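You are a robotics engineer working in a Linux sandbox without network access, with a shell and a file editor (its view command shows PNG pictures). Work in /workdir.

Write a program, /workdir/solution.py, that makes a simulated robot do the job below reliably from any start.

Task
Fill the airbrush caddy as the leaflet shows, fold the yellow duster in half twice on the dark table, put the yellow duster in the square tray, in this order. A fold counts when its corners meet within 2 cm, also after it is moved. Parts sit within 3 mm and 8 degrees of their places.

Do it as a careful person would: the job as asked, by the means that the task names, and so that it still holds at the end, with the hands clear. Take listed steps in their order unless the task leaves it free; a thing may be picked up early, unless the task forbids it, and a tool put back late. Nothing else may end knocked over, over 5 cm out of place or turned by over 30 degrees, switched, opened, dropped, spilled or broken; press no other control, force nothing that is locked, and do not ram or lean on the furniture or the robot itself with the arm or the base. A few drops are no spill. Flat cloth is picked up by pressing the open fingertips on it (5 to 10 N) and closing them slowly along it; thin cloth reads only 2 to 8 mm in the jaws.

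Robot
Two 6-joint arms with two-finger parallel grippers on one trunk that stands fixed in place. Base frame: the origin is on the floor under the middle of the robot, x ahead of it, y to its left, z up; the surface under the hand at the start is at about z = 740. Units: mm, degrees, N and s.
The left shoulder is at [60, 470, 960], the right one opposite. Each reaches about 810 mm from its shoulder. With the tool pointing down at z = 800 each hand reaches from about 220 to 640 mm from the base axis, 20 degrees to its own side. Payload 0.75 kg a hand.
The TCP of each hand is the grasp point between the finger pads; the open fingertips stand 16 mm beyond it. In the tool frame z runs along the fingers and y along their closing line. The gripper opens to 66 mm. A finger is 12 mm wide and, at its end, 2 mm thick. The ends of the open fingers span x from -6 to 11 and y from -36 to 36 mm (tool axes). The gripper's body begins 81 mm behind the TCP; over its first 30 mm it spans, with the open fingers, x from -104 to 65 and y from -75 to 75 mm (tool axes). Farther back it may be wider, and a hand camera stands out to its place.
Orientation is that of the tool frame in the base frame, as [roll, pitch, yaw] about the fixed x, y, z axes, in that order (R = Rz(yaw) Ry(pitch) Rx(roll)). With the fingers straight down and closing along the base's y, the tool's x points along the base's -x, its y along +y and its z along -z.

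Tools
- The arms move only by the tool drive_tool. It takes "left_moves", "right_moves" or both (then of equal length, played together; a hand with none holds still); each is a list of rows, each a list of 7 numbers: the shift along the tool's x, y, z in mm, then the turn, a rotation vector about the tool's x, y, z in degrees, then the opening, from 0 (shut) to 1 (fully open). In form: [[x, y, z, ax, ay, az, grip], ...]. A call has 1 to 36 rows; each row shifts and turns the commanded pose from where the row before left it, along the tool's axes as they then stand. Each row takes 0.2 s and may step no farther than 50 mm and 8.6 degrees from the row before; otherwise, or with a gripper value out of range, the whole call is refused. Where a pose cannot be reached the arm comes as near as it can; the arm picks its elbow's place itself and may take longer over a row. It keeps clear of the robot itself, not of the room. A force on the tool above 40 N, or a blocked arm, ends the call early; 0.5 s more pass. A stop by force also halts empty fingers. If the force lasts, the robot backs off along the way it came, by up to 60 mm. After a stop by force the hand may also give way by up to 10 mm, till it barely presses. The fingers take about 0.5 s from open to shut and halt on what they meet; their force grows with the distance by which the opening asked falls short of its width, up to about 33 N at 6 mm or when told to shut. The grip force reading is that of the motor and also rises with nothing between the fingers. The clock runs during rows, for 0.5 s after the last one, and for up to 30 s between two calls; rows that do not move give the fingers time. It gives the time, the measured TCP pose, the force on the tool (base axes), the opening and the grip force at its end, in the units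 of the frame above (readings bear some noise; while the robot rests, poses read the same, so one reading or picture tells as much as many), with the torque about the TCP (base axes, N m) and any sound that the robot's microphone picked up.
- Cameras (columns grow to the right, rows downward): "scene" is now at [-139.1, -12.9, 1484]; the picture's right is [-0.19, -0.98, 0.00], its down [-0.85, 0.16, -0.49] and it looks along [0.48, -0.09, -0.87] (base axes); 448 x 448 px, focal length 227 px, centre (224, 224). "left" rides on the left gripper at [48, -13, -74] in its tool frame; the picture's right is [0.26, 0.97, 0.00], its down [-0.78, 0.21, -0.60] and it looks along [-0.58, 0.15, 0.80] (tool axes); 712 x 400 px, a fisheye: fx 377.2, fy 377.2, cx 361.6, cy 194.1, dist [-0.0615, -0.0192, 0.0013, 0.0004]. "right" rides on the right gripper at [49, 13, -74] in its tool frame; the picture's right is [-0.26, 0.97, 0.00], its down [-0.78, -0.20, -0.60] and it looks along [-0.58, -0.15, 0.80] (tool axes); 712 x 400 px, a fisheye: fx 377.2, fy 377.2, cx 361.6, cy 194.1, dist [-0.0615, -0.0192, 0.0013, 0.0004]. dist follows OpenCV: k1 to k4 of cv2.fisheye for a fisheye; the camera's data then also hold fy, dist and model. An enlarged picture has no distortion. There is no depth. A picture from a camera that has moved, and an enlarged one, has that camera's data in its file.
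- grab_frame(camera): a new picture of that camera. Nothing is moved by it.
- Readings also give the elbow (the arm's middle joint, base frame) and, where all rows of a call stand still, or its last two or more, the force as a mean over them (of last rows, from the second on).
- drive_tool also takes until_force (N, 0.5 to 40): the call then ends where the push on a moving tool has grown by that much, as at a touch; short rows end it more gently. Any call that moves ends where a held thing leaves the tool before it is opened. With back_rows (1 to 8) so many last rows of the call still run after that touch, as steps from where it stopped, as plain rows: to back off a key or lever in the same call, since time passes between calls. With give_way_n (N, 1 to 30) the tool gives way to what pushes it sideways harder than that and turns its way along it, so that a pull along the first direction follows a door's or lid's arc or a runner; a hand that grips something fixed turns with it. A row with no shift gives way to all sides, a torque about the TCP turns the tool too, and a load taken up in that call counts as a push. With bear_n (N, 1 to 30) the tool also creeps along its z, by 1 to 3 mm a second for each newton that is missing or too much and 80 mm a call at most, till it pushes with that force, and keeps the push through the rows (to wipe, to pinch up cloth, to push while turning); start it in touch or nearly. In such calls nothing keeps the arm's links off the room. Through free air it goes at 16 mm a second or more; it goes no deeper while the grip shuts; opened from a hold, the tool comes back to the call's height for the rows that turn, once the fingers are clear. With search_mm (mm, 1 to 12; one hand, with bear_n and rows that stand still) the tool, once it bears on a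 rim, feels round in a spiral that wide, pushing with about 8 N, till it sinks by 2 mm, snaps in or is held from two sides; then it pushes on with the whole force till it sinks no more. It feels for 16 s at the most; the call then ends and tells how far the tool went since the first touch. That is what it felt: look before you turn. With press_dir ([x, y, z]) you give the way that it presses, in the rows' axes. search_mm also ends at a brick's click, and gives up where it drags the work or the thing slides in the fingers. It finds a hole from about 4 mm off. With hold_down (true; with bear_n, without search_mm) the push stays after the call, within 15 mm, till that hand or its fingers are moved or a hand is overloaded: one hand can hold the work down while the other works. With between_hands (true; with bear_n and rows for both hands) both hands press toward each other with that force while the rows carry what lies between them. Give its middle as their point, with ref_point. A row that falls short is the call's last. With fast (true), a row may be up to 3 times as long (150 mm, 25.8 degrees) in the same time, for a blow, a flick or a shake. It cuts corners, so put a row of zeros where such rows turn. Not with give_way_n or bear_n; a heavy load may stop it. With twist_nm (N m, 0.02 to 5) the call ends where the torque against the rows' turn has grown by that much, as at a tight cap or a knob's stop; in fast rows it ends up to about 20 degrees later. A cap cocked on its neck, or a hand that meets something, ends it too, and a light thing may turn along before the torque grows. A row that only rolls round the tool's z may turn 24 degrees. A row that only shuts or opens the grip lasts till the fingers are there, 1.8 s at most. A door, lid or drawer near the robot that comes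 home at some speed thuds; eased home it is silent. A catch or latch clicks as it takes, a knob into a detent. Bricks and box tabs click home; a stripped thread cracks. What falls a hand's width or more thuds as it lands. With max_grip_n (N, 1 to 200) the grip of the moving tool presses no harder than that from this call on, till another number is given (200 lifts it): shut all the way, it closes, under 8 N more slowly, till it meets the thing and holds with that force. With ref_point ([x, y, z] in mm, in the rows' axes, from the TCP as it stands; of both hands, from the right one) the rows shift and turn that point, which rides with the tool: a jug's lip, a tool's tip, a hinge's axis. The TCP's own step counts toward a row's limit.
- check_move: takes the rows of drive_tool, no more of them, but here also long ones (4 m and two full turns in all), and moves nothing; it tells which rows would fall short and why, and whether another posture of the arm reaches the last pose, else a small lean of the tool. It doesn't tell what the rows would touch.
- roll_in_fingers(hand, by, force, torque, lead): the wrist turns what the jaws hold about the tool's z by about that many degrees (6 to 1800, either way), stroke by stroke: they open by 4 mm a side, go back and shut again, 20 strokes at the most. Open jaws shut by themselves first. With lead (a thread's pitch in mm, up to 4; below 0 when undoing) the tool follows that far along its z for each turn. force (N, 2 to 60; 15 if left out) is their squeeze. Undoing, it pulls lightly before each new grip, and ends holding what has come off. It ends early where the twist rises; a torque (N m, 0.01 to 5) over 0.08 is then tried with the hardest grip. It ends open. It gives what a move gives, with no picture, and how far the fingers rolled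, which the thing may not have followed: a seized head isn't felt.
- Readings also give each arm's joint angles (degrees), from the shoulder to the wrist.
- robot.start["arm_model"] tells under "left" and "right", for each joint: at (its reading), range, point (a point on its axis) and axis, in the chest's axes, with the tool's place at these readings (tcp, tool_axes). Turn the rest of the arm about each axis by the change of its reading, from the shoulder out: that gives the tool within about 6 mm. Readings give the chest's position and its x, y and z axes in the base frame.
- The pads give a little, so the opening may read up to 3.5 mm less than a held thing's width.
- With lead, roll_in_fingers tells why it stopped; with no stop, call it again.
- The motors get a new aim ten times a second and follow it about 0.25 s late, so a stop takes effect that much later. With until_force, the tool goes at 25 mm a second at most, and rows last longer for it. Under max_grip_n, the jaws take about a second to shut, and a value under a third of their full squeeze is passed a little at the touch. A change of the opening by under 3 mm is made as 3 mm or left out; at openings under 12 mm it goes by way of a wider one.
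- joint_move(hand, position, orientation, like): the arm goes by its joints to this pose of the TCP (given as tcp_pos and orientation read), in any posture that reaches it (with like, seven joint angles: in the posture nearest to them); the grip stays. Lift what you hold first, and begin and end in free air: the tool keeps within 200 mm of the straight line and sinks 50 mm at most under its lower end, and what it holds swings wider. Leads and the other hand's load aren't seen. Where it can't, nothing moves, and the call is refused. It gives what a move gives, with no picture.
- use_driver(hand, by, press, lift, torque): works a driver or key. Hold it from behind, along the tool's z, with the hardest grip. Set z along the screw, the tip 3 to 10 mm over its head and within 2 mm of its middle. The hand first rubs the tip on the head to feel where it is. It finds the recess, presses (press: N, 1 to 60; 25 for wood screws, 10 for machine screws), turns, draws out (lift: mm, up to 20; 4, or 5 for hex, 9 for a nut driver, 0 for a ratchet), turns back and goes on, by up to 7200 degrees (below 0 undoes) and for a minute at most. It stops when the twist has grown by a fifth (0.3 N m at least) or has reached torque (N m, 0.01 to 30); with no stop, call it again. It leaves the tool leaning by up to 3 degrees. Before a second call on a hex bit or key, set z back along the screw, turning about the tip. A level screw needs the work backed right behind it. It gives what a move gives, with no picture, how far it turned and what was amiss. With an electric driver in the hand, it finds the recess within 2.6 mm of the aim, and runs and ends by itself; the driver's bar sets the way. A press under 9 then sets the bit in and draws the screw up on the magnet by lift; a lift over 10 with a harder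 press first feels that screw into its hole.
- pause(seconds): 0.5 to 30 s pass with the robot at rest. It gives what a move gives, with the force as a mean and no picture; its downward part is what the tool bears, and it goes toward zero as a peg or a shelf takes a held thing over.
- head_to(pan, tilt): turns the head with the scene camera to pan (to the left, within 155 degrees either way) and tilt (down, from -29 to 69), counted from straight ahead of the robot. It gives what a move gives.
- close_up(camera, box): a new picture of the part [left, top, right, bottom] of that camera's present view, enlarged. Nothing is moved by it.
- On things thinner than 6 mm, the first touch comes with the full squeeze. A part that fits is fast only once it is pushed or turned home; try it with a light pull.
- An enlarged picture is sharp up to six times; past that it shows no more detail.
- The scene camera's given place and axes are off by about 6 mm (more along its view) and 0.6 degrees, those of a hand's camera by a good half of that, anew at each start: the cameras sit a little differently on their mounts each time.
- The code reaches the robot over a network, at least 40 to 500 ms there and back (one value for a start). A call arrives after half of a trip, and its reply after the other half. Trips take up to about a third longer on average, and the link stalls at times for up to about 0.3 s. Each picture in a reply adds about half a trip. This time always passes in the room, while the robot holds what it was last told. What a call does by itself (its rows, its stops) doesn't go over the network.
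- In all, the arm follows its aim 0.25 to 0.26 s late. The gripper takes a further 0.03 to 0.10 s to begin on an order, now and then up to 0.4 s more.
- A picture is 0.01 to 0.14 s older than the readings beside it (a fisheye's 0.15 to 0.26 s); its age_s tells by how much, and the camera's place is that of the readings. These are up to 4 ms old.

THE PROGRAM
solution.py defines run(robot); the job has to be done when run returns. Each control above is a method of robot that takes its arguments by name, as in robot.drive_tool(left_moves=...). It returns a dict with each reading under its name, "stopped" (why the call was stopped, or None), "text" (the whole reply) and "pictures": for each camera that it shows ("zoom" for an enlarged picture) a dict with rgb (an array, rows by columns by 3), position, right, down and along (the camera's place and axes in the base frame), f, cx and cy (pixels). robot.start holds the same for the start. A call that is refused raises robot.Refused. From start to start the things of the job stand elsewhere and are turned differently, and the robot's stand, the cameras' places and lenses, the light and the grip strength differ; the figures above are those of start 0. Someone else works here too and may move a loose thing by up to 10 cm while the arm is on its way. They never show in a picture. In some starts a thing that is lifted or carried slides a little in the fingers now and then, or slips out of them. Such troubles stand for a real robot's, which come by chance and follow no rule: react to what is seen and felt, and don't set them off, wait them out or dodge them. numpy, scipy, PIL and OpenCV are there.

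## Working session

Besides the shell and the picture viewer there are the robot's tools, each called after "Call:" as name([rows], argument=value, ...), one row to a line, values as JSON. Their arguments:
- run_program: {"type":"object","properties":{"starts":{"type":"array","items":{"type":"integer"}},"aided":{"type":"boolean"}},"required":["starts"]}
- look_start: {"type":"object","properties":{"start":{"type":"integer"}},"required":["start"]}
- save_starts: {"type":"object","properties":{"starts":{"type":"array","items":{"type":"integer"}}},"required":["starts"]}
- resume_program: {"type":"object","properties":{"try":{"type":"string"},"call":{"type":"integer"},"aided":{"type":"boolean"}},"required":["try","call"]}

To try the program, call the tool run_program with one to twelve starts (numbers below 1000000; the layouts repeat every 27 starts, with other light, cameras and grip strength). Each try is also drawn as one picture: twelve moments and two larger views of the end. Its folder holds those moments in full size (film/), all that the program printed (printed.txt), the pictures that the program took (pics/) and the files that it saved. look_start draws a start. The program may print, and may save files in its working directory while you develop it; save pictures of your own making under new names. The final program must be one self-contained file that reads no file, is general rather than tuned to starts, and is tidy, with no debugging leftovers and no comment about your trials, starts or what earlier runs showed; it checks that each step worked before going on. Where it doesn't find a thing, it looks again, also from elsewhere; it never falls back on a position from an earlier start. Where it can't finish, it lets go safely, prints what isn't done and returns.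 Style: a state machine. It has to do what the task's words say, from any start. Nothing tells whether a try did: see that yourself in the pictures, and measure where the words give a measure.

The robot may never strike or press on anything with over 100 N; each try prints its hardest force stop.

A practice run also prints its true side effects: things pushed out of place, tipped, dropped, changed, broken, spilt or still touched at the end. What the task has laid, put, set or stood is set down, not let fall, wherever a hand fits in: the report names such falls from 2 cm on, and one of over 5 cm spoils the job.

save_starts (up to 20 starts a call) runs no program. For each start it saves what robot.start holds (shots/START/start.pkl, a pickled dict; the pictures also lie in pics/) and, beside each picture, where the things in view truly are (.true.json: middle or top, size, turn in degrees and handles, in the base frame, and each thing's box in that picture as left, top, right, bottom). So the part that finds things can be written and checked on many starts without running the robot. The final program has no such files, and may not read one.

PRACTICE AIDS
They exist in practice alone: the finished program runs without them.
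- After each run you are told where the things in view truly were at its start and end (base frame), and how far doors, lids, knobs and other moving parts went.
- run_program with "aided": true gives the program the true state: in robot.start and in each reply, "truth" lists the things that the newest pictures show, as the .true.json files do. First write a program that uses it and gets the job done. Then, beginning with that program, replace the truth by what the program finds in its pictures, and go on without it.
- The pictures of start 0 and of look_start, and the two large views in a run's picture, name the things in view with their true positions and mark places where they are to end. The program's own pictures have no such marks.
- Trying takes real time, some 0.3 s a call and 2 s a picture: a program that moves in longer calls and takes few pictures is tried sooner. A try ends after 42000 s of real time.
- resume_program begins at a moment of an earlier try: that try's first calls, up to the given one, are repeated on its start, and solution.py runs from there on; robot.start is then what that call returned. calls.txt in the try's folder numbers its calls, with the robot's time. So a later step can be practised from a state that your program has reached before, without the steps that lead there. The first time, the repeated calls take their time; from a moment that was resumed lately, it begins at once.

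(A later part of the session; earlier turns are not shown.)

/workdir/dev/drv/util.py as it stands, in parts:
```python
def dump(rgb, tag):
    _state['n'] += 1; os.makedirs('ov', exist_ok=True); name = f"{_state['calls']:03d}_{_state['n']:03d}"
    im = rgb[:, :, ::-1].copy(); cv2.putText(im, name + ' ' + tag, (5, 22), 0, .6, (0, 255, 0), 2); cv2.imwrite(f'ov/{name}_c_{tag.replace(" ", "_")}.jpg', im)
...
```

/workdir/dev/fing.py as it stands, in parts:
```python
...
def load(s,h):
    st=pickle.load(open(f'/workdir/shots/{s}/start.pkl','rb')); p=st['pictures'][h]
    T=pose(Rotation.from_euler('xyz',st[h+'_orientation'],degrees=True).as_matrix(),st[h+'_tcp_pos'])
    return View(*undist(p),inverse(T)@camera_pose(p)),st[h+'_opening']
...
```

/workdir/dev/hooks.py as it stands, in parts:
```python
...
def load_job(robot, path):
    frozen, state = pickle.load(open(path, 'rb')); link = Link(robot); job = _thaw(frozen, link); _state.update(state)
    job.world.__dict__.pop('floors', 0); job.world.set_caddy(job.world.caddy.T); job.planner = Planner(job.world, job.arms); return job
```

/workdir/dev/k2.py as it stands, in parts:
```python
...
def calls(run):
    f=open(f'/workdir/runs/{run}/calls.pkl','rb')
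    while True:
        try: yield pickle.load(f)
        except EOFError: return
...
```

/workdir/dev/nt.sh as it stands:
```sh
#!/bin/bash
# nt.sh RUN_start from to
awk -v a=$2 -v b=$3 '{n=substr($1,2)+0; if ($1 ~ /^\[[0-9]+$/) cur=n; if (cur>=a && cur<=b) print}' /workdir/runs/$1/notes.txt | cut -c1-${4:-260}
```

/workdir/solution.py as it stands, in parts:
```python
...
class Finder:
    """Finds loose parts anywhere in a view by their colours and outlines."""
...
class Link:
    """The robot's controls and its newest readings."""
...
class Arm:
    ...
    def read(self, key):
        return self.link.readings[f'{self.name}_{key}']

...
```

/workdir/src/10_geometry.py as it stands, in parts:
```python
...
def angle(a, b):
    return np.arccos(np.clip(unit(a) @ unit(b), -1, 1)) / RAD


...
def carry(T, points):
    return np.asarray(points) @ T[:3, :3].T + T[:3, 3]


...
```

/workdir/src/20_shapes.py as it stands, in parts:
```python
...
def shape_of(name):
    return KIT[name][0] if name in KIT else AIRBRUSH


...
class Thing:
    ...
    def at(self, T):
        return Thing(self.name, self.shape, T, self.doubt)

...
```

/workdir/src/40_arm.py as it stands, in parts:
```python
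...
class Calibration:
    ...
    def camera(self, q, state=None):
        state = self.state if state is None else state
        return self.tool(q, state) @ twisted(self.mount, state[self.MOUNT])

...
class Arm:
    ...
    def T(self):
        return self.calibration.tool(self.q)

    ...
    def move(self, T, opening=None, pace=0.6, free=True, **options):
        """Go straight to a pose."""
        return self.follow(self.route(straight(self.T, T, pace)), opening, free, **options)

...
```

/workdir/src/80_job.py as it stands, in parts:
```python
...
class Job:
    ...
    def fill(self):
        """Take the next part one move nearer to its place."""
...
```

View /workdir/dev/b.png

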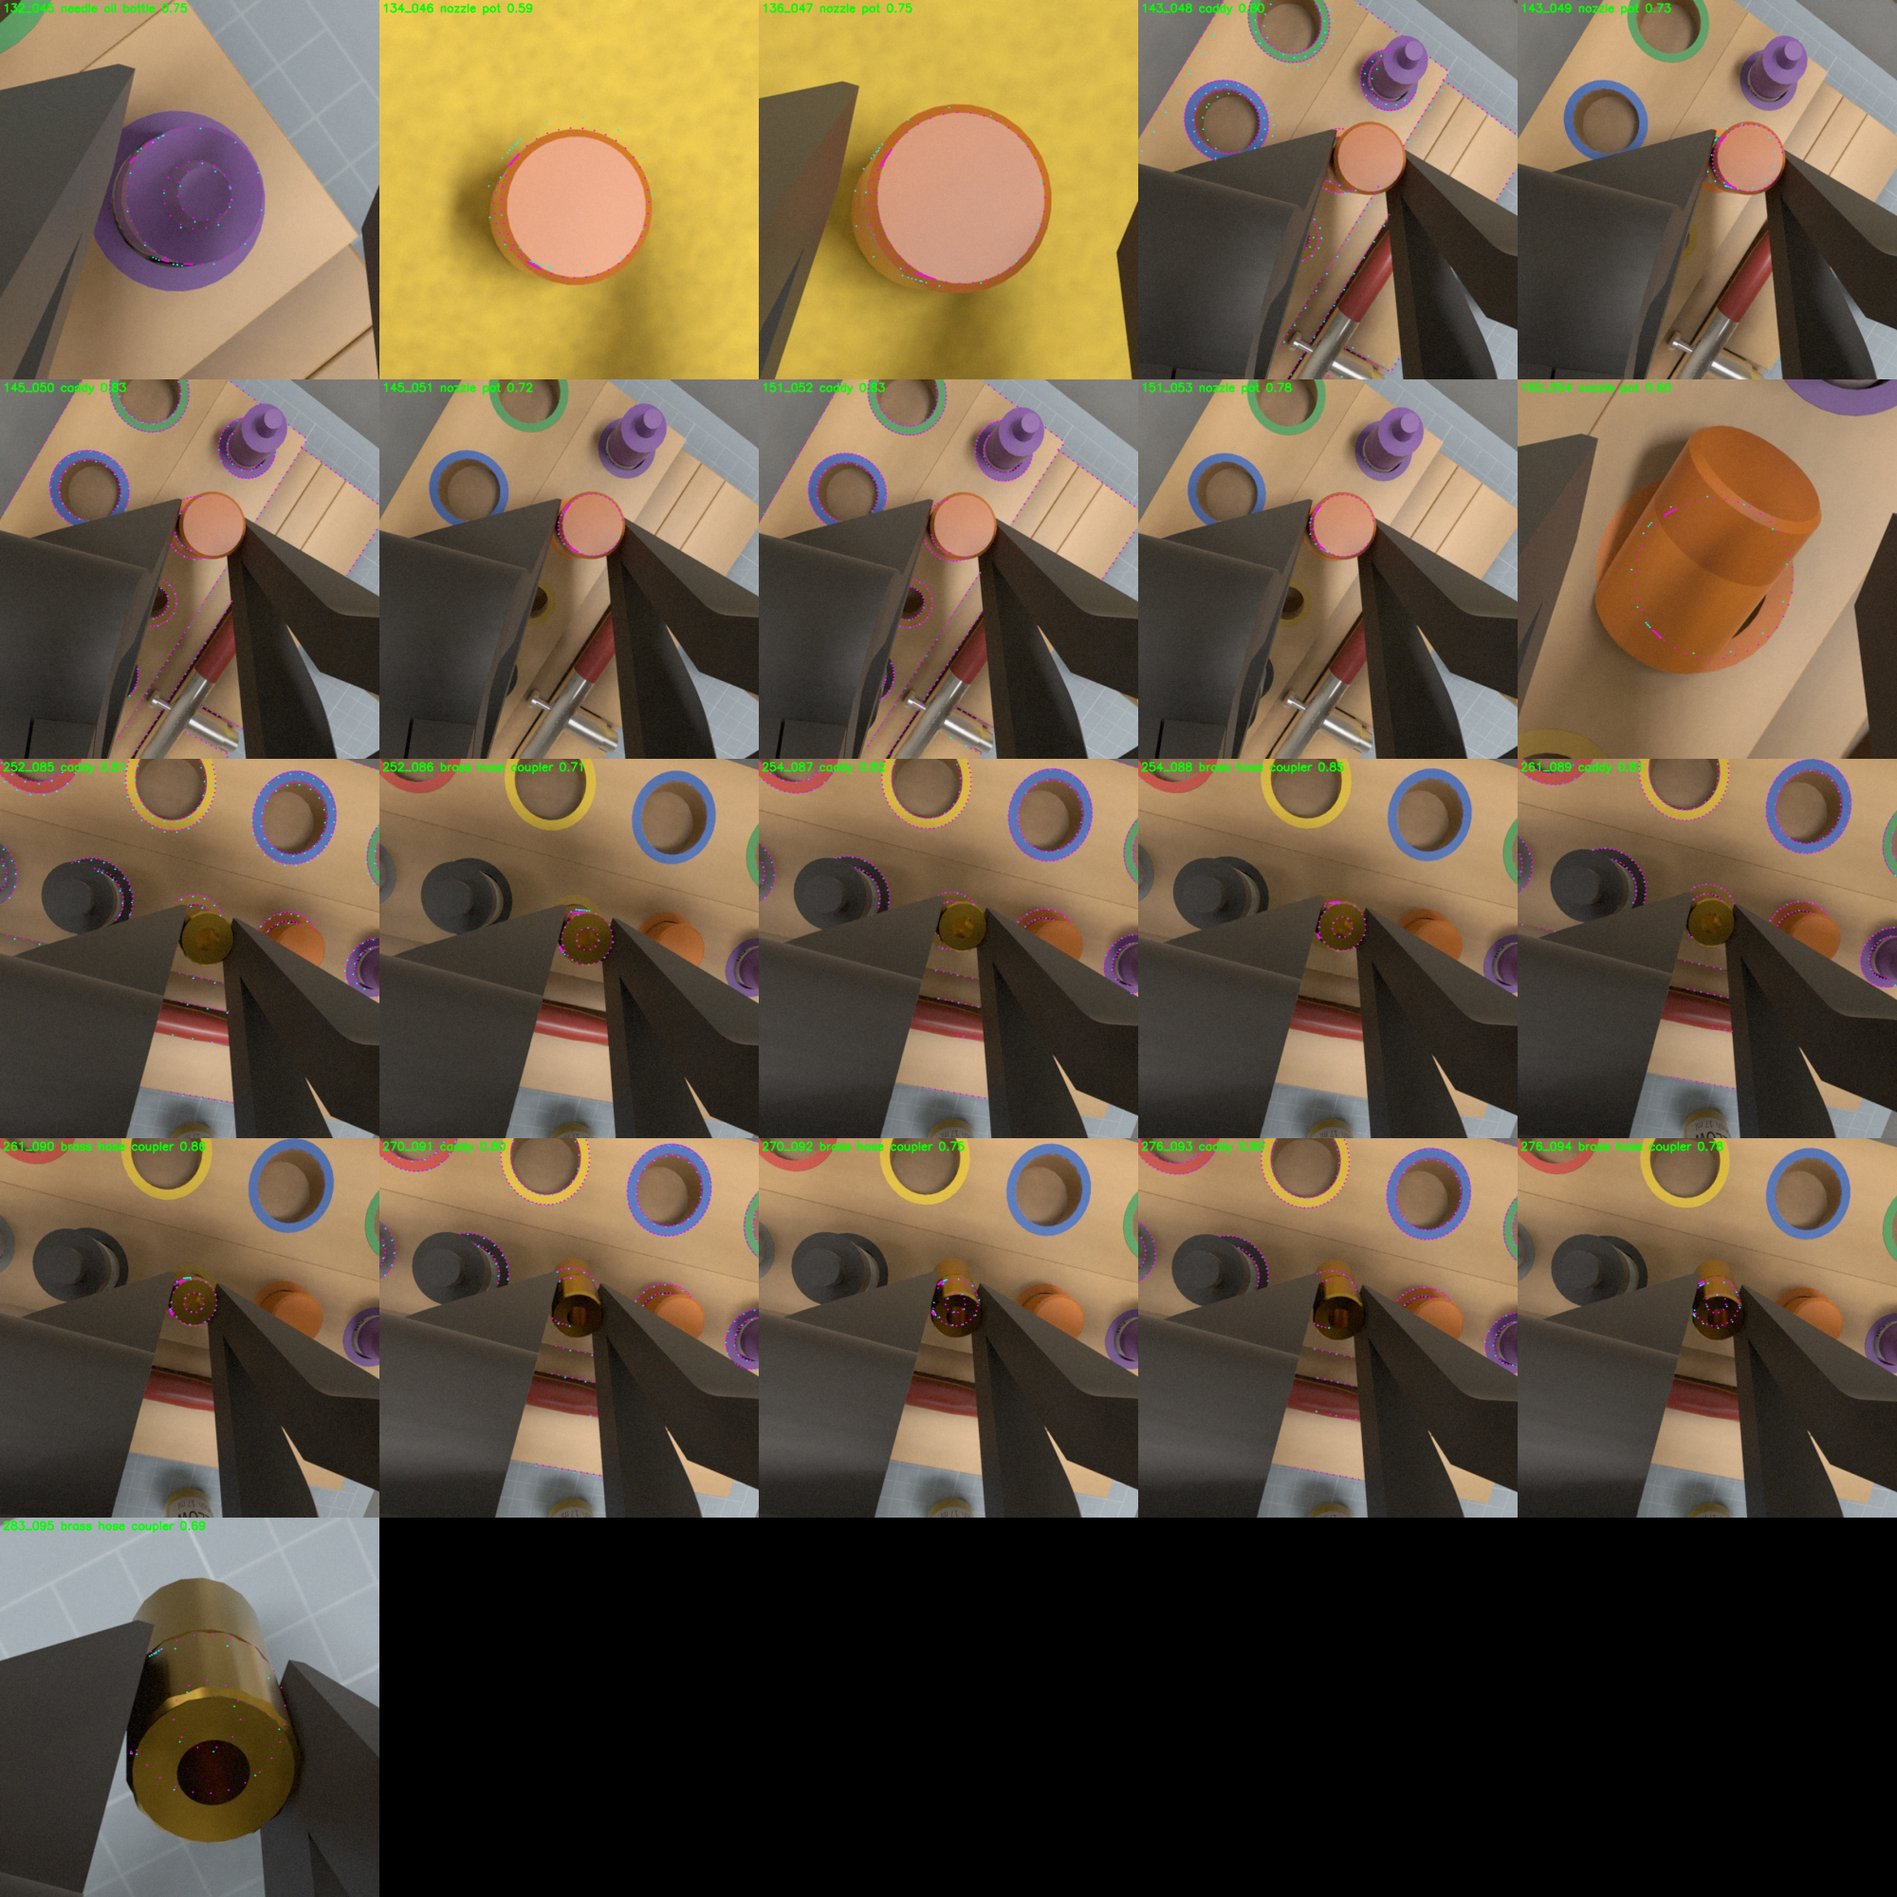

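```bash
cd /workdir; ls -la runs/023_start1083/calls.pkl; du -sh runs; df -h . | tail -1; ls runs | cut -c1-3 | sort | uniq -c | tr '\n' ' '; python - <<'E'
import pickle
f=open('runs/023_start1083/calls.pkl','rb')
L=[]
try:
    while 1: L.append(pickle.load(f))
except EOFError: pass
print(len(L))
for n in (134,145,151,160):
    c,k,r=L[n-1]
    print(n,c,list(r.keys())[:8])
    t=r['truth']
    for x in (t['things'] if isinstance(t,dict) else t):
        if 'pot' in x['name'] or 'caddy' in x['name'] or 'airbrush' in x['name']: print('  ',x)
E
```

```text
-rw-r--r-- 1 agent agent 215563766 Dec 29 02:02 runs/023_start1083/calls.pkl
18G	runs
/dev/vda        252G   20G   63G  24% /
      1 003       1 004       4 005       3 006       1 007       3 008       1 009       2 010       1 011       1 012       1 013       1 014       6 015       9 016      12 017      12 018      12 019      12 020      12 021       1 022      12 023 506
134 close_up ['stopped', 'text', '5.20 times; it has an f, cx and cy of its own', 'truth', 'pictures']
   {'name': 'airbrush', 'centre': [551.0, 140.0, 765.0], 'size': [150.0, 38.0, 13.0], 'yaw': -91.0, 'tilt': 0, 'foot_top_z': [759.0, 772.0]}
   {'name': 'nozzle pot', 'centre': [444.0, -72.0, 755.0], 'size': [19.0, 19.0, 28.0], 'yaw': -129.0, 'tilt': 1, 'foot_top_z': [741.0, 769.0]}
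   {'name': 'airbrush project board', 'centre': [511.0, 140.0, 745.0], 'size': [300.0, 340.0, 10.0], 'yaw': -90.0, 'tilt': 0, 'foot_top_z': [740.0, 750.0]}
145 close_up ['stopped', 'text', '1.39 times; it has an f, cx and cy of its own', 'truth', 'pictures']
   {'name': 'airbrush', 'centre': [551.0, 140.0, 765.0], 'size': [150.0, 38.0, 13.0], 'yaw': -91.0, 'tilt': 0, 'foot_top_z': [759.0, 772.0]}
   {'name': 'nozzle pot', 'centre': [605.0, 79.0, 801.0], 'size': [19.0, 19.0, 28.0], 'yaw': -107.0, 'tilt': 4, 'foot_top_z': [786.0, 816.0]}
   {'name': 'airbrush caddy', 'centre': [602.0, 140.0, 760.0], 'size': [240.0, 146.0, 21.0], 'yaw': -90.0, 'tilt': 0, 'foot_top_z': [750.0, 771.0]}
151 close_up ['stopped', 'text', '1.39 times; it has an f, cx and cy of its own', 'truth', 'pictures']
   {'name': 'airbrush', 'centre': [551.0, 140.0, 765.0], 'size': [150.0, 38.0, 13.0], 'yaw': -91.0, 'tilt': 0, 'foot_top_z': [759.0, 772.0]}
   {'name': 'nozzle pot', 'centre': [608.0, 80.0, 802.0], 'size': [19.0, 19.0, 28.0], 'yaw': -107.0, 'tilt': 5, 'foot_top_z': [787.0, 817.0]}
   {'name': 'airbrush caddy', 'centre': [602.0, 140.0, 760.0], 'size': [240.0, 146.0, 21.0], 'yaw': -90.0, 'tilt': 0, 'foot_top_z': [750.0, 771.0]}
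160 close_up ['stopped', 'text', '5.21 times; it has an f, cx and cy of its own', 'truth', 'pictures']
   {'name': 'airbrush', 'centre': [551.0, 139.0, 765.0], 'size': [150.0, 38.0, 13.0], 'yaw': -91.0, 'tilt': 0, 'foot_top_z': [759.0, 772.0]}
   {'name': 'nozzle pot', 'centre': [606.0, 75.0, 777.0], 'size': [19.0, 19.0, 28.0], 'yaw': -109.0, 'tilt': 56, 'foot_top_z': [760.0, 794.0]}
   {'name': 'airbrush caddy', 'centre': [602.0, 140.0, 760.0], 'size': [240.0, 146.0, 21.0], 'yaw': -90.0, 'tilt': 0, 'foot_top_z': [750.0, 771.0]}
```

```bash
cd /workdir; dev/nt.sh 023_start1083 132 146 220; dev/nt.sh 023_start1083 0 20 220; cat > dev/replay.py <<'E'
"""Replay recorded runs through their own program, state by state."""
import pickle, os, glob, sys, types
import numpy as np
class End(Exception): pass
class Robot:
    class Refused(Exception): pass
    def __init__(s, calls, n):
        s.calls, s.n = calls, n
        s.start = next((c[2] for c in calls[:n][::-1] if 'left_tcp_pos' in c[2]), {})
    def __getattr__(s, name):
        def f(**k):
            if s.n >= len(s.calls) or s.calls[s.n][0] != name: raise End(f'{s.n} {name}')
            s.n += 1; s.last = s.calls[s.n - 1][2]; return s.last
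        return f
def load_calls(run):
    L = []
    with open(f'/workdir/runs/{run}/calls.pkl', 'rb') as f:
        try:
            while 1: L.append(pickle.load(f))
        except EOFError: pass
    return L
def module(run):
    src = open(f'/workdir/runs/{run}/solution.py').read()
    m = types.ModuleType('m'); exec(compile(src, run, 'exec'), m.__dict__)
    m.note = lambda *a: None; m.search = m._search; m.Link.call = m._call; m.Finder.find = m._find; m.save_job = lambda *a: None
    return m
def states(run):
    import re
    out = {}
    for l in open(f'/workdir/runs/{run}/notes.txt'):
        g = re.match(r'\[(\d+) \d+s\] STATE (\w+)', l)
        if g: out[int(g[1])] = g[2]
    return out
def truth(reply):
    t = reply.get('truth') or []
    return {x['name']: x for x in (t['things'] if isinstance(t, dict) else t)}
E
```

```text
[132 291s]   search needle oil bottle [-0.63 -0.36 -0.76 -0.15  1.34 -0.31] 0.75 92
[132 291s]   merit 0.96 [0.78 0.96 0.49] [ 5.08 -0.06 -0.03]
[132 291s] RESULT needle oil bottle [0.7  1.33]
[132 291s] STATE recheck
[132 291s] STATE fill
[132 291s] PLAN nozzle pot left True 3.36 19.0 [ 0.01 -0.53 -0.85] [597.38  77.17 759.  ] [ 48.93  63.24  46.28  24.66  49.42 122.05] [ 30.11  62.9   43.14  23.54  52.27 125.35]
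[134 296s]   search nozzle pot [-1.39  0.54 -4.74 -0.56  1.39  0.15] 0.59 86
[134 296s]   merit 1.03 [0.88 0.24 0.03] [ 5.13 -0.06 -0.03]
[136 298s]   search nozzle pot [-2.19 -0.76 -5.49 -0.41  1.3  -0.37] 0.75 86
[136 298s]   merit 0.96 [0.94 0.06 0.03] [ 5.08 -0.06 -0.03]
[140 305s] at grasp 0.85 [ 0.44 -0.2   0.1 ]
[141 308s] closed 18.0 19.0 16.1
[143 312s]   search caddy [ 1.66  0.64  3.83  0.49 -0.22  0.21] 0.8 409
[143 312s]   search nozzle pot [-2.07 -1.32  2.88 -2.19  1.42  0.07] 0.73 82
[143 312s] in hand [ 1.99  2.43 -2.12 -1.72  1.58 -1.16] 0.73 18.0
[145 315s]   search caddy [ 0.22 -0.15  0.23  0.05  0.06 -0.01] 0.83 441
[145 315s]   search nozzle pot [-0.07 -0.28 -0.07 -0.58  0.16 -0.02] 0.72 82
[145 315s] in hand [ 0.18  0.17  0.18 -0.3   0.49 -0.17] 0.72 18.0
[0 0s] WALL start 00:40:00
[0 0s] P {'gap': -3, 'opening': 32, 'inset': 17}
[0 0s] STATE survey
[9 6s] caddy match 0.76107407
[9 6s]   found cleaner bottle [338.23 -51.36 776.41] [-0.37  0.06  0.93] 1.09 [0.68 0.87 0.06] rival 0.53
[9 6s]   found airbrush [347.11 177.07 756.6 ] [0.   0.01 1.  ] 0.99 [0.74 0.54 0.08] rival 0.95
[9 6s]   found large colour cup [466.88 305.84 758.21] [-0.03  0.4   0.92] 0.96 [0.56 0.7  0.02] rival 0.71
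[9 6s] FIND 12 of 12 [] 25 s
[9 6s] STATE fill
[11 44s]   search fingertips [ 2.85  2.78 -3.12 -0.07  0.03 -0.25] 0.99 146
[12 44s]   search caddy [ 8.57  6.06 -0.63  2.72 -0.94 -2.77] 0.94 854
[12 44s] calibrate left 1 True [ 5.11 -0.05 -0.03] [-0.44 -0.34  0.46  2.4  -0.73  1.93]
[14 52s]   search caddy [ 0.83 -0.1  -0.15  0.1  -0.33  0.04] 0.91 727
[14 52s] calibrate left 2 True [ 4.89 -0.06 -0.02] [-0.52 -0.44  0.61  2.57 -0.76  1.76]
[17 63s]   search caddy [ 1.46  0.04  1.25  0.15 -0.06  0.02] 0.97 965
[17 63s] calibrate left 3 True [ 5.18 -0.06 -0.03] [-0.52 -0.57  1.05  2.6  -1.    1.81]
[19 71s]   found airbrush [573.88 193.19 776.96] [ 0.11 -0.23 -0.97] 0.79 [0.61 0.92 0.2 ] rival 0.78
[19 71s] FIND 1 of 1 [] 7 s
```

```bash
cd /workdir/dev; cat > rp1.py <<'E'
import sys, pickle, numpy as np, replay as R
np.set_printoptions(linewidth=200, suppress=True, precision=1)
run = sys.argv[1]
calls = R.load_calls(run); m = R.module(run); out = []
H = m.Handler
def rec(kind, h, thing, extra=None):
    rb = h.arm.link.robot; t = R.truth(rb.last); w = h.world
    tr = t.get(thing.name) or t.get(thing.name.replace('colour ', ''))
    if 'airbrush caddy' in t: rec.caddy = t['airbrush caddy']
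    cam = h.arm.calibration.camera(h.arm.q)
    out.append(dict(run=run, n=rb.n, kind=kind, name=thing.name, T=thing.T, truth=tr, caddy=w.caddy.T, tcaddy=getattr(rec, 'caddy', None), cam=cam, tool=h.arm.T, final=h.move.final, arm=h.arm.name, q=h.arm.q, extra=extra))
_i, _s = H.inspect, H.sight
def inspect(self, doubt):
    _i(self, doubt); a = self.arm; rec('inspect', self, a.held.at(a.T @ a.held.T), doubt)
def sight(self, margin):
    s = _s(self, margin); rec('sight', self, s, margin); return s
H.inspect, H.sight = inspect, sight
_n = lambda *a: out.append(dict(run=run, kind='note', a=a)) if a[0] in ('over hole', 'entered', 'searched', 'bottom', 'at grasp', 'PLAN', 'RESULT') else None
m.note = _n
for c in calls[:12]:
    if 'airbrush caddy' in R.truth(c[2]): rec.caddy = R.truth(c[2])['airbrush caddy']
for n, s in R.states(run).items():
    if s != 'fill': continue
    rb = R.Robot(calls, n); job = m.load_job(rb, f'/workdir/runs/{run}/jobs/{n}.pkl'); m._t0 = m.time.time()
    try: job.fill()
    except m.Trouble as e: out.append(dict(run=run, kind='note', a=('TROUBLE', str(e))))
    except R.End as e: print('diverged', n, e)
pickle.dump(out, open(f'cache/rp_{run}.pkl', 'wb'))
E
time (ls ../runs | grep ^023 | xargs -P2 -n1 python rp1.py 2>&1 | tail -30)
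```

```text
diverged 157 162 drive_tool
diverged 224 225 drive_tool
diverged 253 256 drive_tool
diverged 186 197 drive_tool
diverged 205 206 drive_tool
diverged 323 328 close_up
diverged 347 348 close_up
diverged 192 195 drive_tool
diverged 130 134 drive_tool
diverged 296 301 drive_tool
diverged 326 326 joint_move
diverged 35 40 drive_tool
diverged 124 129 drive_tool
real	6m47.652s
user	11m42.767s
sys	0m8.024s
```

```bash
cd /workdir/dev; cat > rp2.py <<'E'
import pickle, glob, sys, numpy as np
from base import *
np.set_printoptions(linewidth=220, suppress=True, precision=1)
rows=[]
for f in sorted(glob.glob(f'cache/rp_{sys.argv[1]}*.pkl')):
    L=pickle.load(open(f,'rb')); cur=None
    for e in L:
        if e['kind']=='note':
            a=e['a']
            if a[0]=='PLAN': cur=dict(run=e['run'],name=a[1],final=a[3],ev=[],errs=[],ent=[],miss=[]); rows.append(cur)
            elif cur is not None:
                if a[0]=='entered': cur['ent'].append(round(float(a[1]),1))
                if a[0]=='over hole': cur['miss'].append(a[1])
        elif e['truth'] and e['tcaddy']:
            sh=shape_of(e['name']); mid=carry(e['T'],sh.middle)
            off=e['caddy'][:3,3]-np.array([*e['tcaddy']['centre'][:2],750])
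            err=mid-off-np.array(e['truth']['centre'])
            loc=(e['cam'][:3,3]-mid); va=angle(loc,e['T'][:3,2]); ax=e['tool'][:3,:3].T@e['T'][:3,2]
            lean=np.degrees(np.arctan2(ax[0],-ax[2]))
            cur['errs'].append((e['kind'],err,va,lean,e['truth']['tilt'],angle(e['T'][:3,2],Z),e['n']))
sel=[r for r in rows if r['final'] and r['name']!='airbrush' and r['ent']]
for r in sel:
    ins=[x for x in r['errs'] if x[0]=='inspect']
    if len(ins)<2: continue
    r['i']=ins[1]
sel=[r for r in sel if 'i' in r]
for r in sorted(sel,key=lambda r:r['i'][3]):
    k,err,va,lean,tt,bt,n=r['i']
    print(r['run'][9:].ljust(5),str(n).ljust(4),r['name'][:14].ljust(14),'lean %4.0f view %3.0f'%(lean,va),'err',err,'tilt',tt,'%.0f'%bt,'miss',r['miss'][0],r['ent'],'' if r['ent'][0]<8.5 else '<<<')
E
cat base.py | head; python rp2.py 023
```

```text
import numpy as np, cv2, pickle, time, os, sys
from scipy.spatial.transform import Rotation as Rot
def R_of(o): return Rot.from_euler('xyz',o,degrees=True).as_matrix()
def down(yaw=0,pitch=0,roll=0):
    # pitch>0: fingers lean forward (away from camera side)
    return Rot.from_euler('z',yaw,degrees=True).as_matrix()@Rot.from_euler('y',-pitch,degrees=True).as_matrix()@Rot.from_euler('x',roll,degrees=True).as_matrix()@np.diag([-1.,1,-1])
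class Rec:
    def __init__(s,robot):
        s.robot=robot; s.log=[]; s.last=robot.start; s.grip={'left':1,'right':1}
    def call(s,name,tag=None,**k):Traceback (most recent call last):
  File "/workdir/dev/rp2.py", line 15, in <module>
    sh=shape_of(e['name']); mid=carry(e['T'],sh.middle)
       ^^^^^^^^
NameError: name 'shape_of' is not defined
```

```bash
cd /workdir/dev; cat lib.py; sed -i 's/from base import \*/from lib import */' rp2.py; python rp2.py 023
```

```text
import glob,os,sys,pickle,json
os.environ.setdefault('OPENBLAS_NUM_THREADS','1')
exec(compile(''.join(open(f).read() for f in sorted(glob.glob('/workdir/src/*.py'))),'/workdir/dev/_all.py','exec'))
np.set_printoptions(linewidth=200,suppress=True,precision=2)
def draw(view,things,others=(),k=1,box=None):
    im=cv2.resize((255*(view.rgb[:,:,::-1]/255)**.75).astype('u1'),None,fx=k,fy=k,interpolation=cv2.INTER_CUBIC)
    for t in things:
        p,tg=view.outline(t,[o for o in list(things)+list(others) if o is not t])
        for u,v in view.project(carry(t.T,p))*k-.5: cv2.circle(im,(int(u*16),int(v*16)),14,(255,0,255),-1,cv2.LINE_AA,4)
    if box is not None:
        b=(np.array(box)*k).astype(int); im=im[max(b[1],0):b[3],max(b[0],0):b[2]]
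    return im
def sheet(ims,cols,size,path='/workdir/dev/a.png'):
    ims=[cv2.resize(i,size,interpolation=cv2.INTER_AREA) for i in ims]; ims+=[ims[0]*0]*(-len(ims)%cols)
    cv2.imwrite(path,np.vstack([np.hstack(ims[i:i+cols]) for i in range(0,len(ims),cols)]))
def truth(s):
    th={}
    for c in ['scene','left','right']:
        for t in json.load(open(f'/workdir/shots/{s%27}/pics/000_{c}.true.json'))['things']: th[t['name']]=t
    return th
1294  274  yellow paint b lean  -17 view  44 err [ 2.   0.5 -0.9] tilt 1 1 miss [ 0.8 -1.1  2.5] [5.3] 
1317  218  blue paint bot lean  -17 view  44 err [ 1.7  0.1 -1. ] tilt 1 0 miss [-0.7 -0.   0.1] [7.8] 
1083  51   moisture trap  lean  -16 view  41 err [ 1.4 -0.1 -0.8] tilt 0 0 miss [ 0.2 -0.2  0.1] [7.6] 
1317  122  needle oil bot lean  -16 view  43 err [ 2.9 -0.3 -1.1] tilt 2 0 miss [ 0.1  0.3 -0.4] [6.6] 
1259  289  cleaner bottle lean  -16 view  43 err [ 1.  -0.4  0.3] tilt 0 1 miss [1.5 0.1 2.8] [6.0] 
999   303  yellow paint b lean  -16 view  42 err [ 1.2 -0.2 -0.8] tilt 1 0 miss [-0.5  0.9 -1.4] [5.3] 
1141  337  yellow paint b lean  -16 view  41 err [ 0.9  0.9 -0.3] tilt 0 1 miss [ 0.2  0.8 -2. ] [3.7] 
1294  126  needle oil bot lean  -16 view  44 err [ 1.9 -0.3 -0.6] tilt 1 1 miss [-1.7  1.4  0.8] [7.2] 
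1112  226  cleaner bottle lean  -16 view  42 err [1.3 0.1 0. ] tilt 0 1 miss [ 1.8 -0.3  1.6] [7.7] 
1198  106  large colour c lean  -16 view  40 err [ 0.9  0.1 -0.8] tilt 1 1 miss [0.2 0.2 0.5] [6.9] 
1198  80   small colour c lean  -16 view  43 err [1.3 0.2 0.4] tilt 0 0 miss [0.3 0.2 0.1] [10.3, 6.8] <<<
1112  349  red paint bott lean  -16 view  43 err [ 1.1  0.1 -0.7] tilt 1 1 miss [-1.5 -0.1 -2.9] [6.3] 
1083  71   small colour c lean   -9 view  34 err [ 1.2 -0.  -0.1] tilt 0 1 miss [-2.6  0.3 -2.4] [6.2] 
1055  97   large colour c lean   -9 view  35 err [ 1.6  0.5 -0.8] tilt 1 1 miss [ 0.  -0.2 -0.1] [5.5] 
1294  68   moisture trap  lean   -9 view  36 err [ 1.8 -0.3 -0.6] tilt 0 0 miss [ 0.5 -0.2  0.2] [3.5] 
1294  146  nozzle pot     lean   -8 view  37 err [ 0.5  0.6 -0.4] tilt 1 0 miss [-1.4  2.2 -1.8] [11.6, 3.9] <<<
1228  126  needle oil bot lean   -8 view  35 err [ 0.5  0.4 -0.1] tilt 1 0 miss [-0.2 -0.7  3.1] [6.5] 
1317  139  nozzle pot     lean   -8 view  33 err [ 1.1  0.1 -0.7] tilt 1 0 miss [ 1.4 -1.2  3.8] [5.9] 
1169  45   moisture trap  lean   -8 view  34 err [ 1.2  0.8 -0.4] tilt 0 0 miss [-1.7 -0.4 -2.3] [6.3] 
1228  331  red paint bott lean   -8 view  37 err [ 1.4  0.9 -0.4] tilt 1 0 miss [-2.   0.  -1.3] [10.5, 10.7] <<<
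1083  94   large colour c lean   -8 view  34 err [ 0.7 -0.1  0.1] tilt 0 0 miss [-2.1  0.9 -2.8] [9.9, 3.8] <<<
999   323  red paint bott lean   -8 view  34 err [0.9 0.4 0.1] tilt 0 0 miss [-1.8  2.7 -2. ] [-0.3] 
1112  91   small colour c lean   -8 view  35 err [ 1.  -0.5 -0. ] tilt 0 0 miss [-0.2 -0.4 -0.7] [4.9] 
1228  235  cleaner bottle lean   -8 view  35 err [1.2 0.8 0.3] tilt 0 0 miss [ 2.3 -0.8  2.6] [2.9] 
1055  190  brass hose cou lean   -8 view  36 err [1.4 0.5 0.3] tilt 1 1 miss [ 0.8 -0.7  3.2] [6.0] 
1141  216  brass hose cou lean   -8 view  32 err [0.9 0.7 0.5] tilt 1 1 miss [-0.6 -0.6 -1.2] [3.6] 
1294  194  cleaner bottle lean   -8 view  36 err [ 1.   0.6 -0.6] tilt 0 1 miss [ 3.  -0.3  3. ] [4.7] 
1169  88   large colour c lean   -8 view  34 err [ 1.1  0.3 -0.3] tilt 1 1 miss [-0.4 -0.2  0. ] [11.2, 11.2, 4.8, 6.0] <<<
1141  236  cleaner bottle lean   -8 view  33 err [ 2.4 -0.4 -0.8] tilt 0 1 miss [ 1.4 -0.4  0.8] [10.8, 5.9] <<<
1027  47   moisture trap  lean   -8 view  36 err [ 1.7 -0.2 -0. ] tilt 0 0 miss [-0.1  0.3 -0.9] [5.4] 
999   237  cleaner bottle lean   -8 view  34 err [ 1.2  0.4 -0.6] tilt 0 1 miss [ 0.5  0.3 -0. ] [5.4] 
1259  90   moisture trap  lean   -8 view  36 err [ 1.6 -0.2 -0.5] tilt 0 0 miss [-1.9  1.5 -1.3] [10.1, 5.8] <<<
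999   218  brass hose cou lean   -8 view  35 err [ 0.9 -0.1 -0.6] tilt 0 1 miss [ 2.7 -1.6  1.9] [2.6] 
1317  261  red paint bott lean   -8 view  36 err [ 1.4  0.6 -0.5] tilt 0 0 miss [0.5 0.1 0.6] [5.5] 
1317  238  yellow paint b lean   -8 view  36 err [ 1.4 -0.2  0. ] tilt 0 0 miss [-3.4  1.1 -0.8] [2.7] 
1259  230  nozzle pot     lean   -8 view  34 err [1.5 0.3 0. ] tilt 0 0 miss [ 3.4 -0.8  0.8] [10.8, 1.9] <<<
1141  360  red paint bott lean   -8 view  33 err [ 1.6 -0.1  0.2] tilt 1 1 miss [ 1.  -1.5  1.3] [4.0] 
1112  109  large colour c lean   -8 view  34 err [ 0.8 -0.  -0.3] tilt 0 0 miss [ 0.1 -0.3  0.1] [10.9, 5.4] <<<
1141  178  nozzle pot     lean   -8 view  30 err [ 0.9  0.8 -1. ] tilt 1 0 miss [-1.9  1.2 -7.5] [10.5, 10.8, 2.1] <<<
1027  284  cleaner bottle lean   -7 view  36 err [ 2.2  0.6 -0.4] tilt 0 1 miss [-3.   1.1 -3.2] [6.2] 
999   153  large colour c lean   -7 view  34 err [ 0.8 -0.2  3.3] tilt 179 0 miss [ 0.2  0.1 -0. ] [6.9] 
1294  174  brass hose cou lean   -7 view  37 err [ 0.5  0.7 -0.2] tilt 1 0 miss [ 2.3 -0.5  2.4] [5.1] 
1317  162  brass hose cou lean   -1 view  27 err [ 1.5  0.1 -0.3] tilt 1 0 miss [ 0.3  0.2 -0.5] [3.3] 
1294  85   small colour c lean   -1 view  29 err [0.9 0.1 0.1] tilt 0 1 miss [0.5 0.2 1.2] [5.9] 
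1317  67   moisture trap  lean   -0 view  27 err [ 1.3  0.4 -0.9] tilt 0 0 miss [0.  0.  0.1] [3.9] 
1228  103  large colour c lean   -0 view  28 err [ 1.  -0.2 -0.7] tilt 0 0 miss [ 0.7 -0.1  0.7] [7.5] 
1317  83   small colour c lean   -0 view  28 err [ 1.   0.8 -0.3] tilt 0 0 miss [-0.3  0.1 -0.3] [6.0] 
1228  83   small colour c lean   -0 view  29 err [0.6 0.4 0.1] tilt 0 0 miss [ 2.6 -0.4  2.6] [5.9] 
1027  63   small colour c lean   -0 view  28 err [0.9 0.1 0. ] tilt 0 0 miss [-1.3  1.6  1.2] [1.8] 
1228  207  brass hose cou lean   -0 view  27 err [0.7 0.  0.5] tilt 0 0 miss [-0.9  0.3  2.1] [11.2, 11.5] <<<
1141  55   moisture trap  lean   -0 view  25 err [ 1.   0.5 -0.8] tilt 0 0 miss [0.5 0.1 0.3] [10.2, 3.0] <<<
1055  75   small colour c lean   -0 view  28 err [0.7 0.5 0.1] tilt 0 0 miss [ 1.6 -0.5  3.7] [4.9] 
1228  61   moisture trap  lean   -0 view  27 err [ 0.9  0.5 -0.4] tilt 0 0 miss [ 0.5 -0.3  1. ] [4.9] 
1141  80   small colour c lean    0 view  25 err [ 1.6  0.3 -0. ] tilt 1 1 miss [-0.3  1.1 -0.5] [5.7] 
999   89   small colour c lean    0 view  27 err [ 0.6 -0.1  0.2] tilt 0 0 miss [ 0.4 -0.2  0.3] [5.1] 
1169  66   small colour c lean    0 view  30 err [ 0.8  0.3 -1.3] tilt 0 0 miss [ 0.2 -0.1  3.9] [4.6] 
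1055  55   moisture trap  lean    0 view  27 err [ 1.3 -0.3  0.3] tilt 0 0 miss [ 1.1 -0.2 -1.9] [8.3] 
1317  179  cleaner bottle lean    0 view  28 err [ 0.8  0.4 -0.2] tilt 0 0 miss [-0.2  0.3 -0.6] [5.3] 
1259  182  large colour c lean    0 view  28 err [ 1.2 -0.  -0. ] tilt 0 0 miss [ 0.2  0.9 -4.2] [6.7] 
1259  207  needle oil bot lean   16 view  13 err [ 0.6  0.1 -0.4] tilt 1 0 miss [ 1.1 -1.2  4.6] [7.6] 
1055  118  needle oil bot lean   16 view  13 err [ 1.2  0.  -0.1] tilt 1 0 miss [ 0.3 -0.3  0.2] [4.1] 
1228  307  yellow paint b lean   16 view  14 err [ 0.8 -0.1 -0.8] tilt 0 0 miss [-0.3  0.8  1.1] [3.0] 
1294  295  red paint bott lean   16 view  16 err [ 1.  -0.1 -0.4] tilt 1 0 miss [ 0.3 -0.   0.3] [11.5, 6.1] <<<
1112  156  nozzle pot     lean   16 view  13 err [ 0.4 -0.3 -0.4] tilt 1 1 miss [ 2.5 -0.5  2.5] [11.5, 10.4] <<<
1112  282  blue paint bot lean   23 view   5 err [ 0.3 -0.2  0.3] tilt 0 0 miss [ 1.1 -0.5  6.1] [8.9] <<<
1141  290  blue paint bot lean   23 view   8 err [0.7 0.4 0.1] tilt 1 0 miss [-0.4  0.4 -0.1] [11.7, -0.4] <<<
1198  55   moisture trap  lean   23 view   9 err [ 1.4 -0.  -0.2] tilt 0 0 miss [-0.3  0.4 -2.1] [4.9] 
999   69   moisture trap  lean   23 view   7 err [ 1.2  0.7 -0.2] tilt 1 1 miss [-0.2 -0.6 -0.1] [7.5] 
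1294  108  large colour c lean   23 view  11 err [ 0.6  0.3 -0.4] tilt 0 0 miss [-0.1  0.  -0.2] [6.5] 
1294  242  blue paint bot lean   24 view  10 err [ 1.3 -0.2  0.1] tilt 1 1 miss [-1.6  0.9 -2. ] [11.7, 11.3] <<<
1141  267  green paint bo lean   24 view   7 err [-0.2  0.6 -0.3] tilt 0 0 miss [ -4.4   2.4 -12.4] [3.1] 
1027  162  needle oil bot lean   24 view   8 err [ 0.  -0.1  0.1] tilt 1 0 miss [-2.   2.4 -3.1] [10.4, 6.3] <<<
1027  352  yellow paint b lean   24 view   9 err [ 0.5 -0.  -0.2] tilt 0 1 miss [ 0.9  0.4 -0.3] [11.9, 4.2] <<<
1112  136  needle oil bot lean   24 view   9 err [ 0.8  0.  -0.4] tilt 1 0 miss [ 1.4 -0.1  3.5] [6.2] 
1027  330  blue paint bot lean   24 view   8 err [1.3 0.5 0.1] tilt 0 0 miss [-1.7  0.8 -4.7] [4.2] 
1198  231  cleaner bottle lean   24 view  10 err [ 1.2  0.6 -0.8] tilt 1 0 miss [-2.8  0.2 -4.5] [11.1, 10.6] <<<
1228  286  blue paint bot lean   24 view  10 err [ 1.1  0.2 -0.6] tilt 1 1 miss [2.2 0.1 2.9] [6.4] 
1112  67   moisture trap  lean   24 view  10 err [ 1.3  0.2 -1.2] tilt 0 0 miss [0.4 0.3 1.1] [5.3] 
1112  325  yellow paint b lean   24 view  10 err [0.6 0.2 0.1] tilt 1 0 miss [-2.5  0.7 -6. ] [4.9] 
1228  257  green paint bo lean   24 view   8 err [ 0.5  0.9 -0. ] tilt 0 0 miss [-0.9 -1.  -1.4] [11.5, 10.8] <<<
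1027  191  nozzle pot     lean   25 view   8 err [-0.3  0.5 -1. ] tilt 5 1 miss [ 0.4  0.1 -0.5] [11.0, 10.5] <<<
999   174  needle oil bot lean   25 view   7 err [1.3 0.1 0.6] tilt 2 1 miss [-0.9  0.9 -1.6] [2.7] 
1083  254  brass hose cou lean   25 view   7 err [ 0.  -0.9 -0.6] tilt 5 0 miss [ 0.4 -0.3  0.4] [11.0, 11.0, 4.3, 4.1] <<<
1198  202  brass hose cou lean   27 view   5 err [ 1.1 -0.3 -0.3] tilt 4 1 miss [ 0.2 -0.   0.3] [11.0, 11.6] <<<
1083  145  nozzle pot     lean   30 view   8 err [ 0.3 -1.3 -8.4] tilt 4 1 miss [ 0.  -0.2 -0.1] [6.8, 2.7] 
1083  123  needle oil bot lean   31 view  10 err [ 1.4 -0.2  0.1] tilt 1 1 miss [-0.9  2.2 -2.7] [6.9] 
999   258  green paint bo lean   32 view   9 err [ 1.1 -0.1 -0.3] tilt 0 0 miss [-0.4 -0.4 -1.6] [6.2] 
1027  305  green paint bo lean   32 view   7 err [ 0.5  0.1 -0.8] tilt 1 0 miss [ 0.7 -0.6  1. ] [6.7] 
1112  249  green paint bo lean   32 view  10 err [ 1.7  0.6 -0.7] tilt 0 0 miss [ 1.7 -0.8  2. ] [10.8, 9.3] <<<
1259  312  green paint bo lean   32 view   6 err [ 1.4  0.3 -0.1] tilt 1 1 miss [ 0.4 -0.3  0.4] [10.8, 9.8] <<<
999   282  blue paint bot lean   38 view  13 err [ 0.8  0.6 -0.6] tilt 0 0 miss [ 0.3 -1.2 -0.8] [3.8] 
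1198  126  needle oil bot lean   38 view  12 err [ 1.3 -0.2  0.5] tilt 1 1 miss [1.2 2.  0.8] [11.2, 10.5] <<<
1198  158  nozzle pot     lean   43 view  17 err [ 1.5  0.9 -0.3] tilt 1 0 miss [-3.1  0.4 -3.8] [10.1, 11.7, -0.5] <<<
1317  104  large colour c lean   43 view  15 err [ 0.8 -0.4 -0.3] tilt 1 0 miss [ 0.2 -0.1 -0.6] [7.6] 
999   196  nozzle pot     lean   47 view  19 err [ 2.9  0.1 -3.8] tilt 4 1 miss [-0.7  0.2  1.3] [5.8] 
1141  103  large colour c lean   47 view  21 err [ 1.3  0.3 -0.8] tilt 1 0 miss [ 2.1  0.3 -0.7] [3.5] 
1198  261  green paint bo lean   51 view  21 err [1.3 1.2 0.3] tilt 1 0 miss [ 0.  -1.5  0.8] [10.1, 7.1] <<<
1259  262  brass hose cou lean   55 view  23 err [0.3 0.9 1. ] tilt 179 0 miss [0.1 0.2 1.1] [12.7, 6.0] <<<
1055  211  cleaner bottle lean   60 view  31 err [ 0.8  0.3 18.8] tilt 180 0 miss [-2.1  0.7 -3.6] [17.7, 17.7, 12.1] <<<
1317  201  green paint bo lean   60 view  30 err [1.9 0.5 0.7] tilt 0 0 miss [0.1 0.1 0.8] [7.0] 
1294  221  green paint bo lean   60 view  29 err [1.3 0.4 0.1] tilt 0 0 miss [0.6 0.6 4.2] [4.9] 
```

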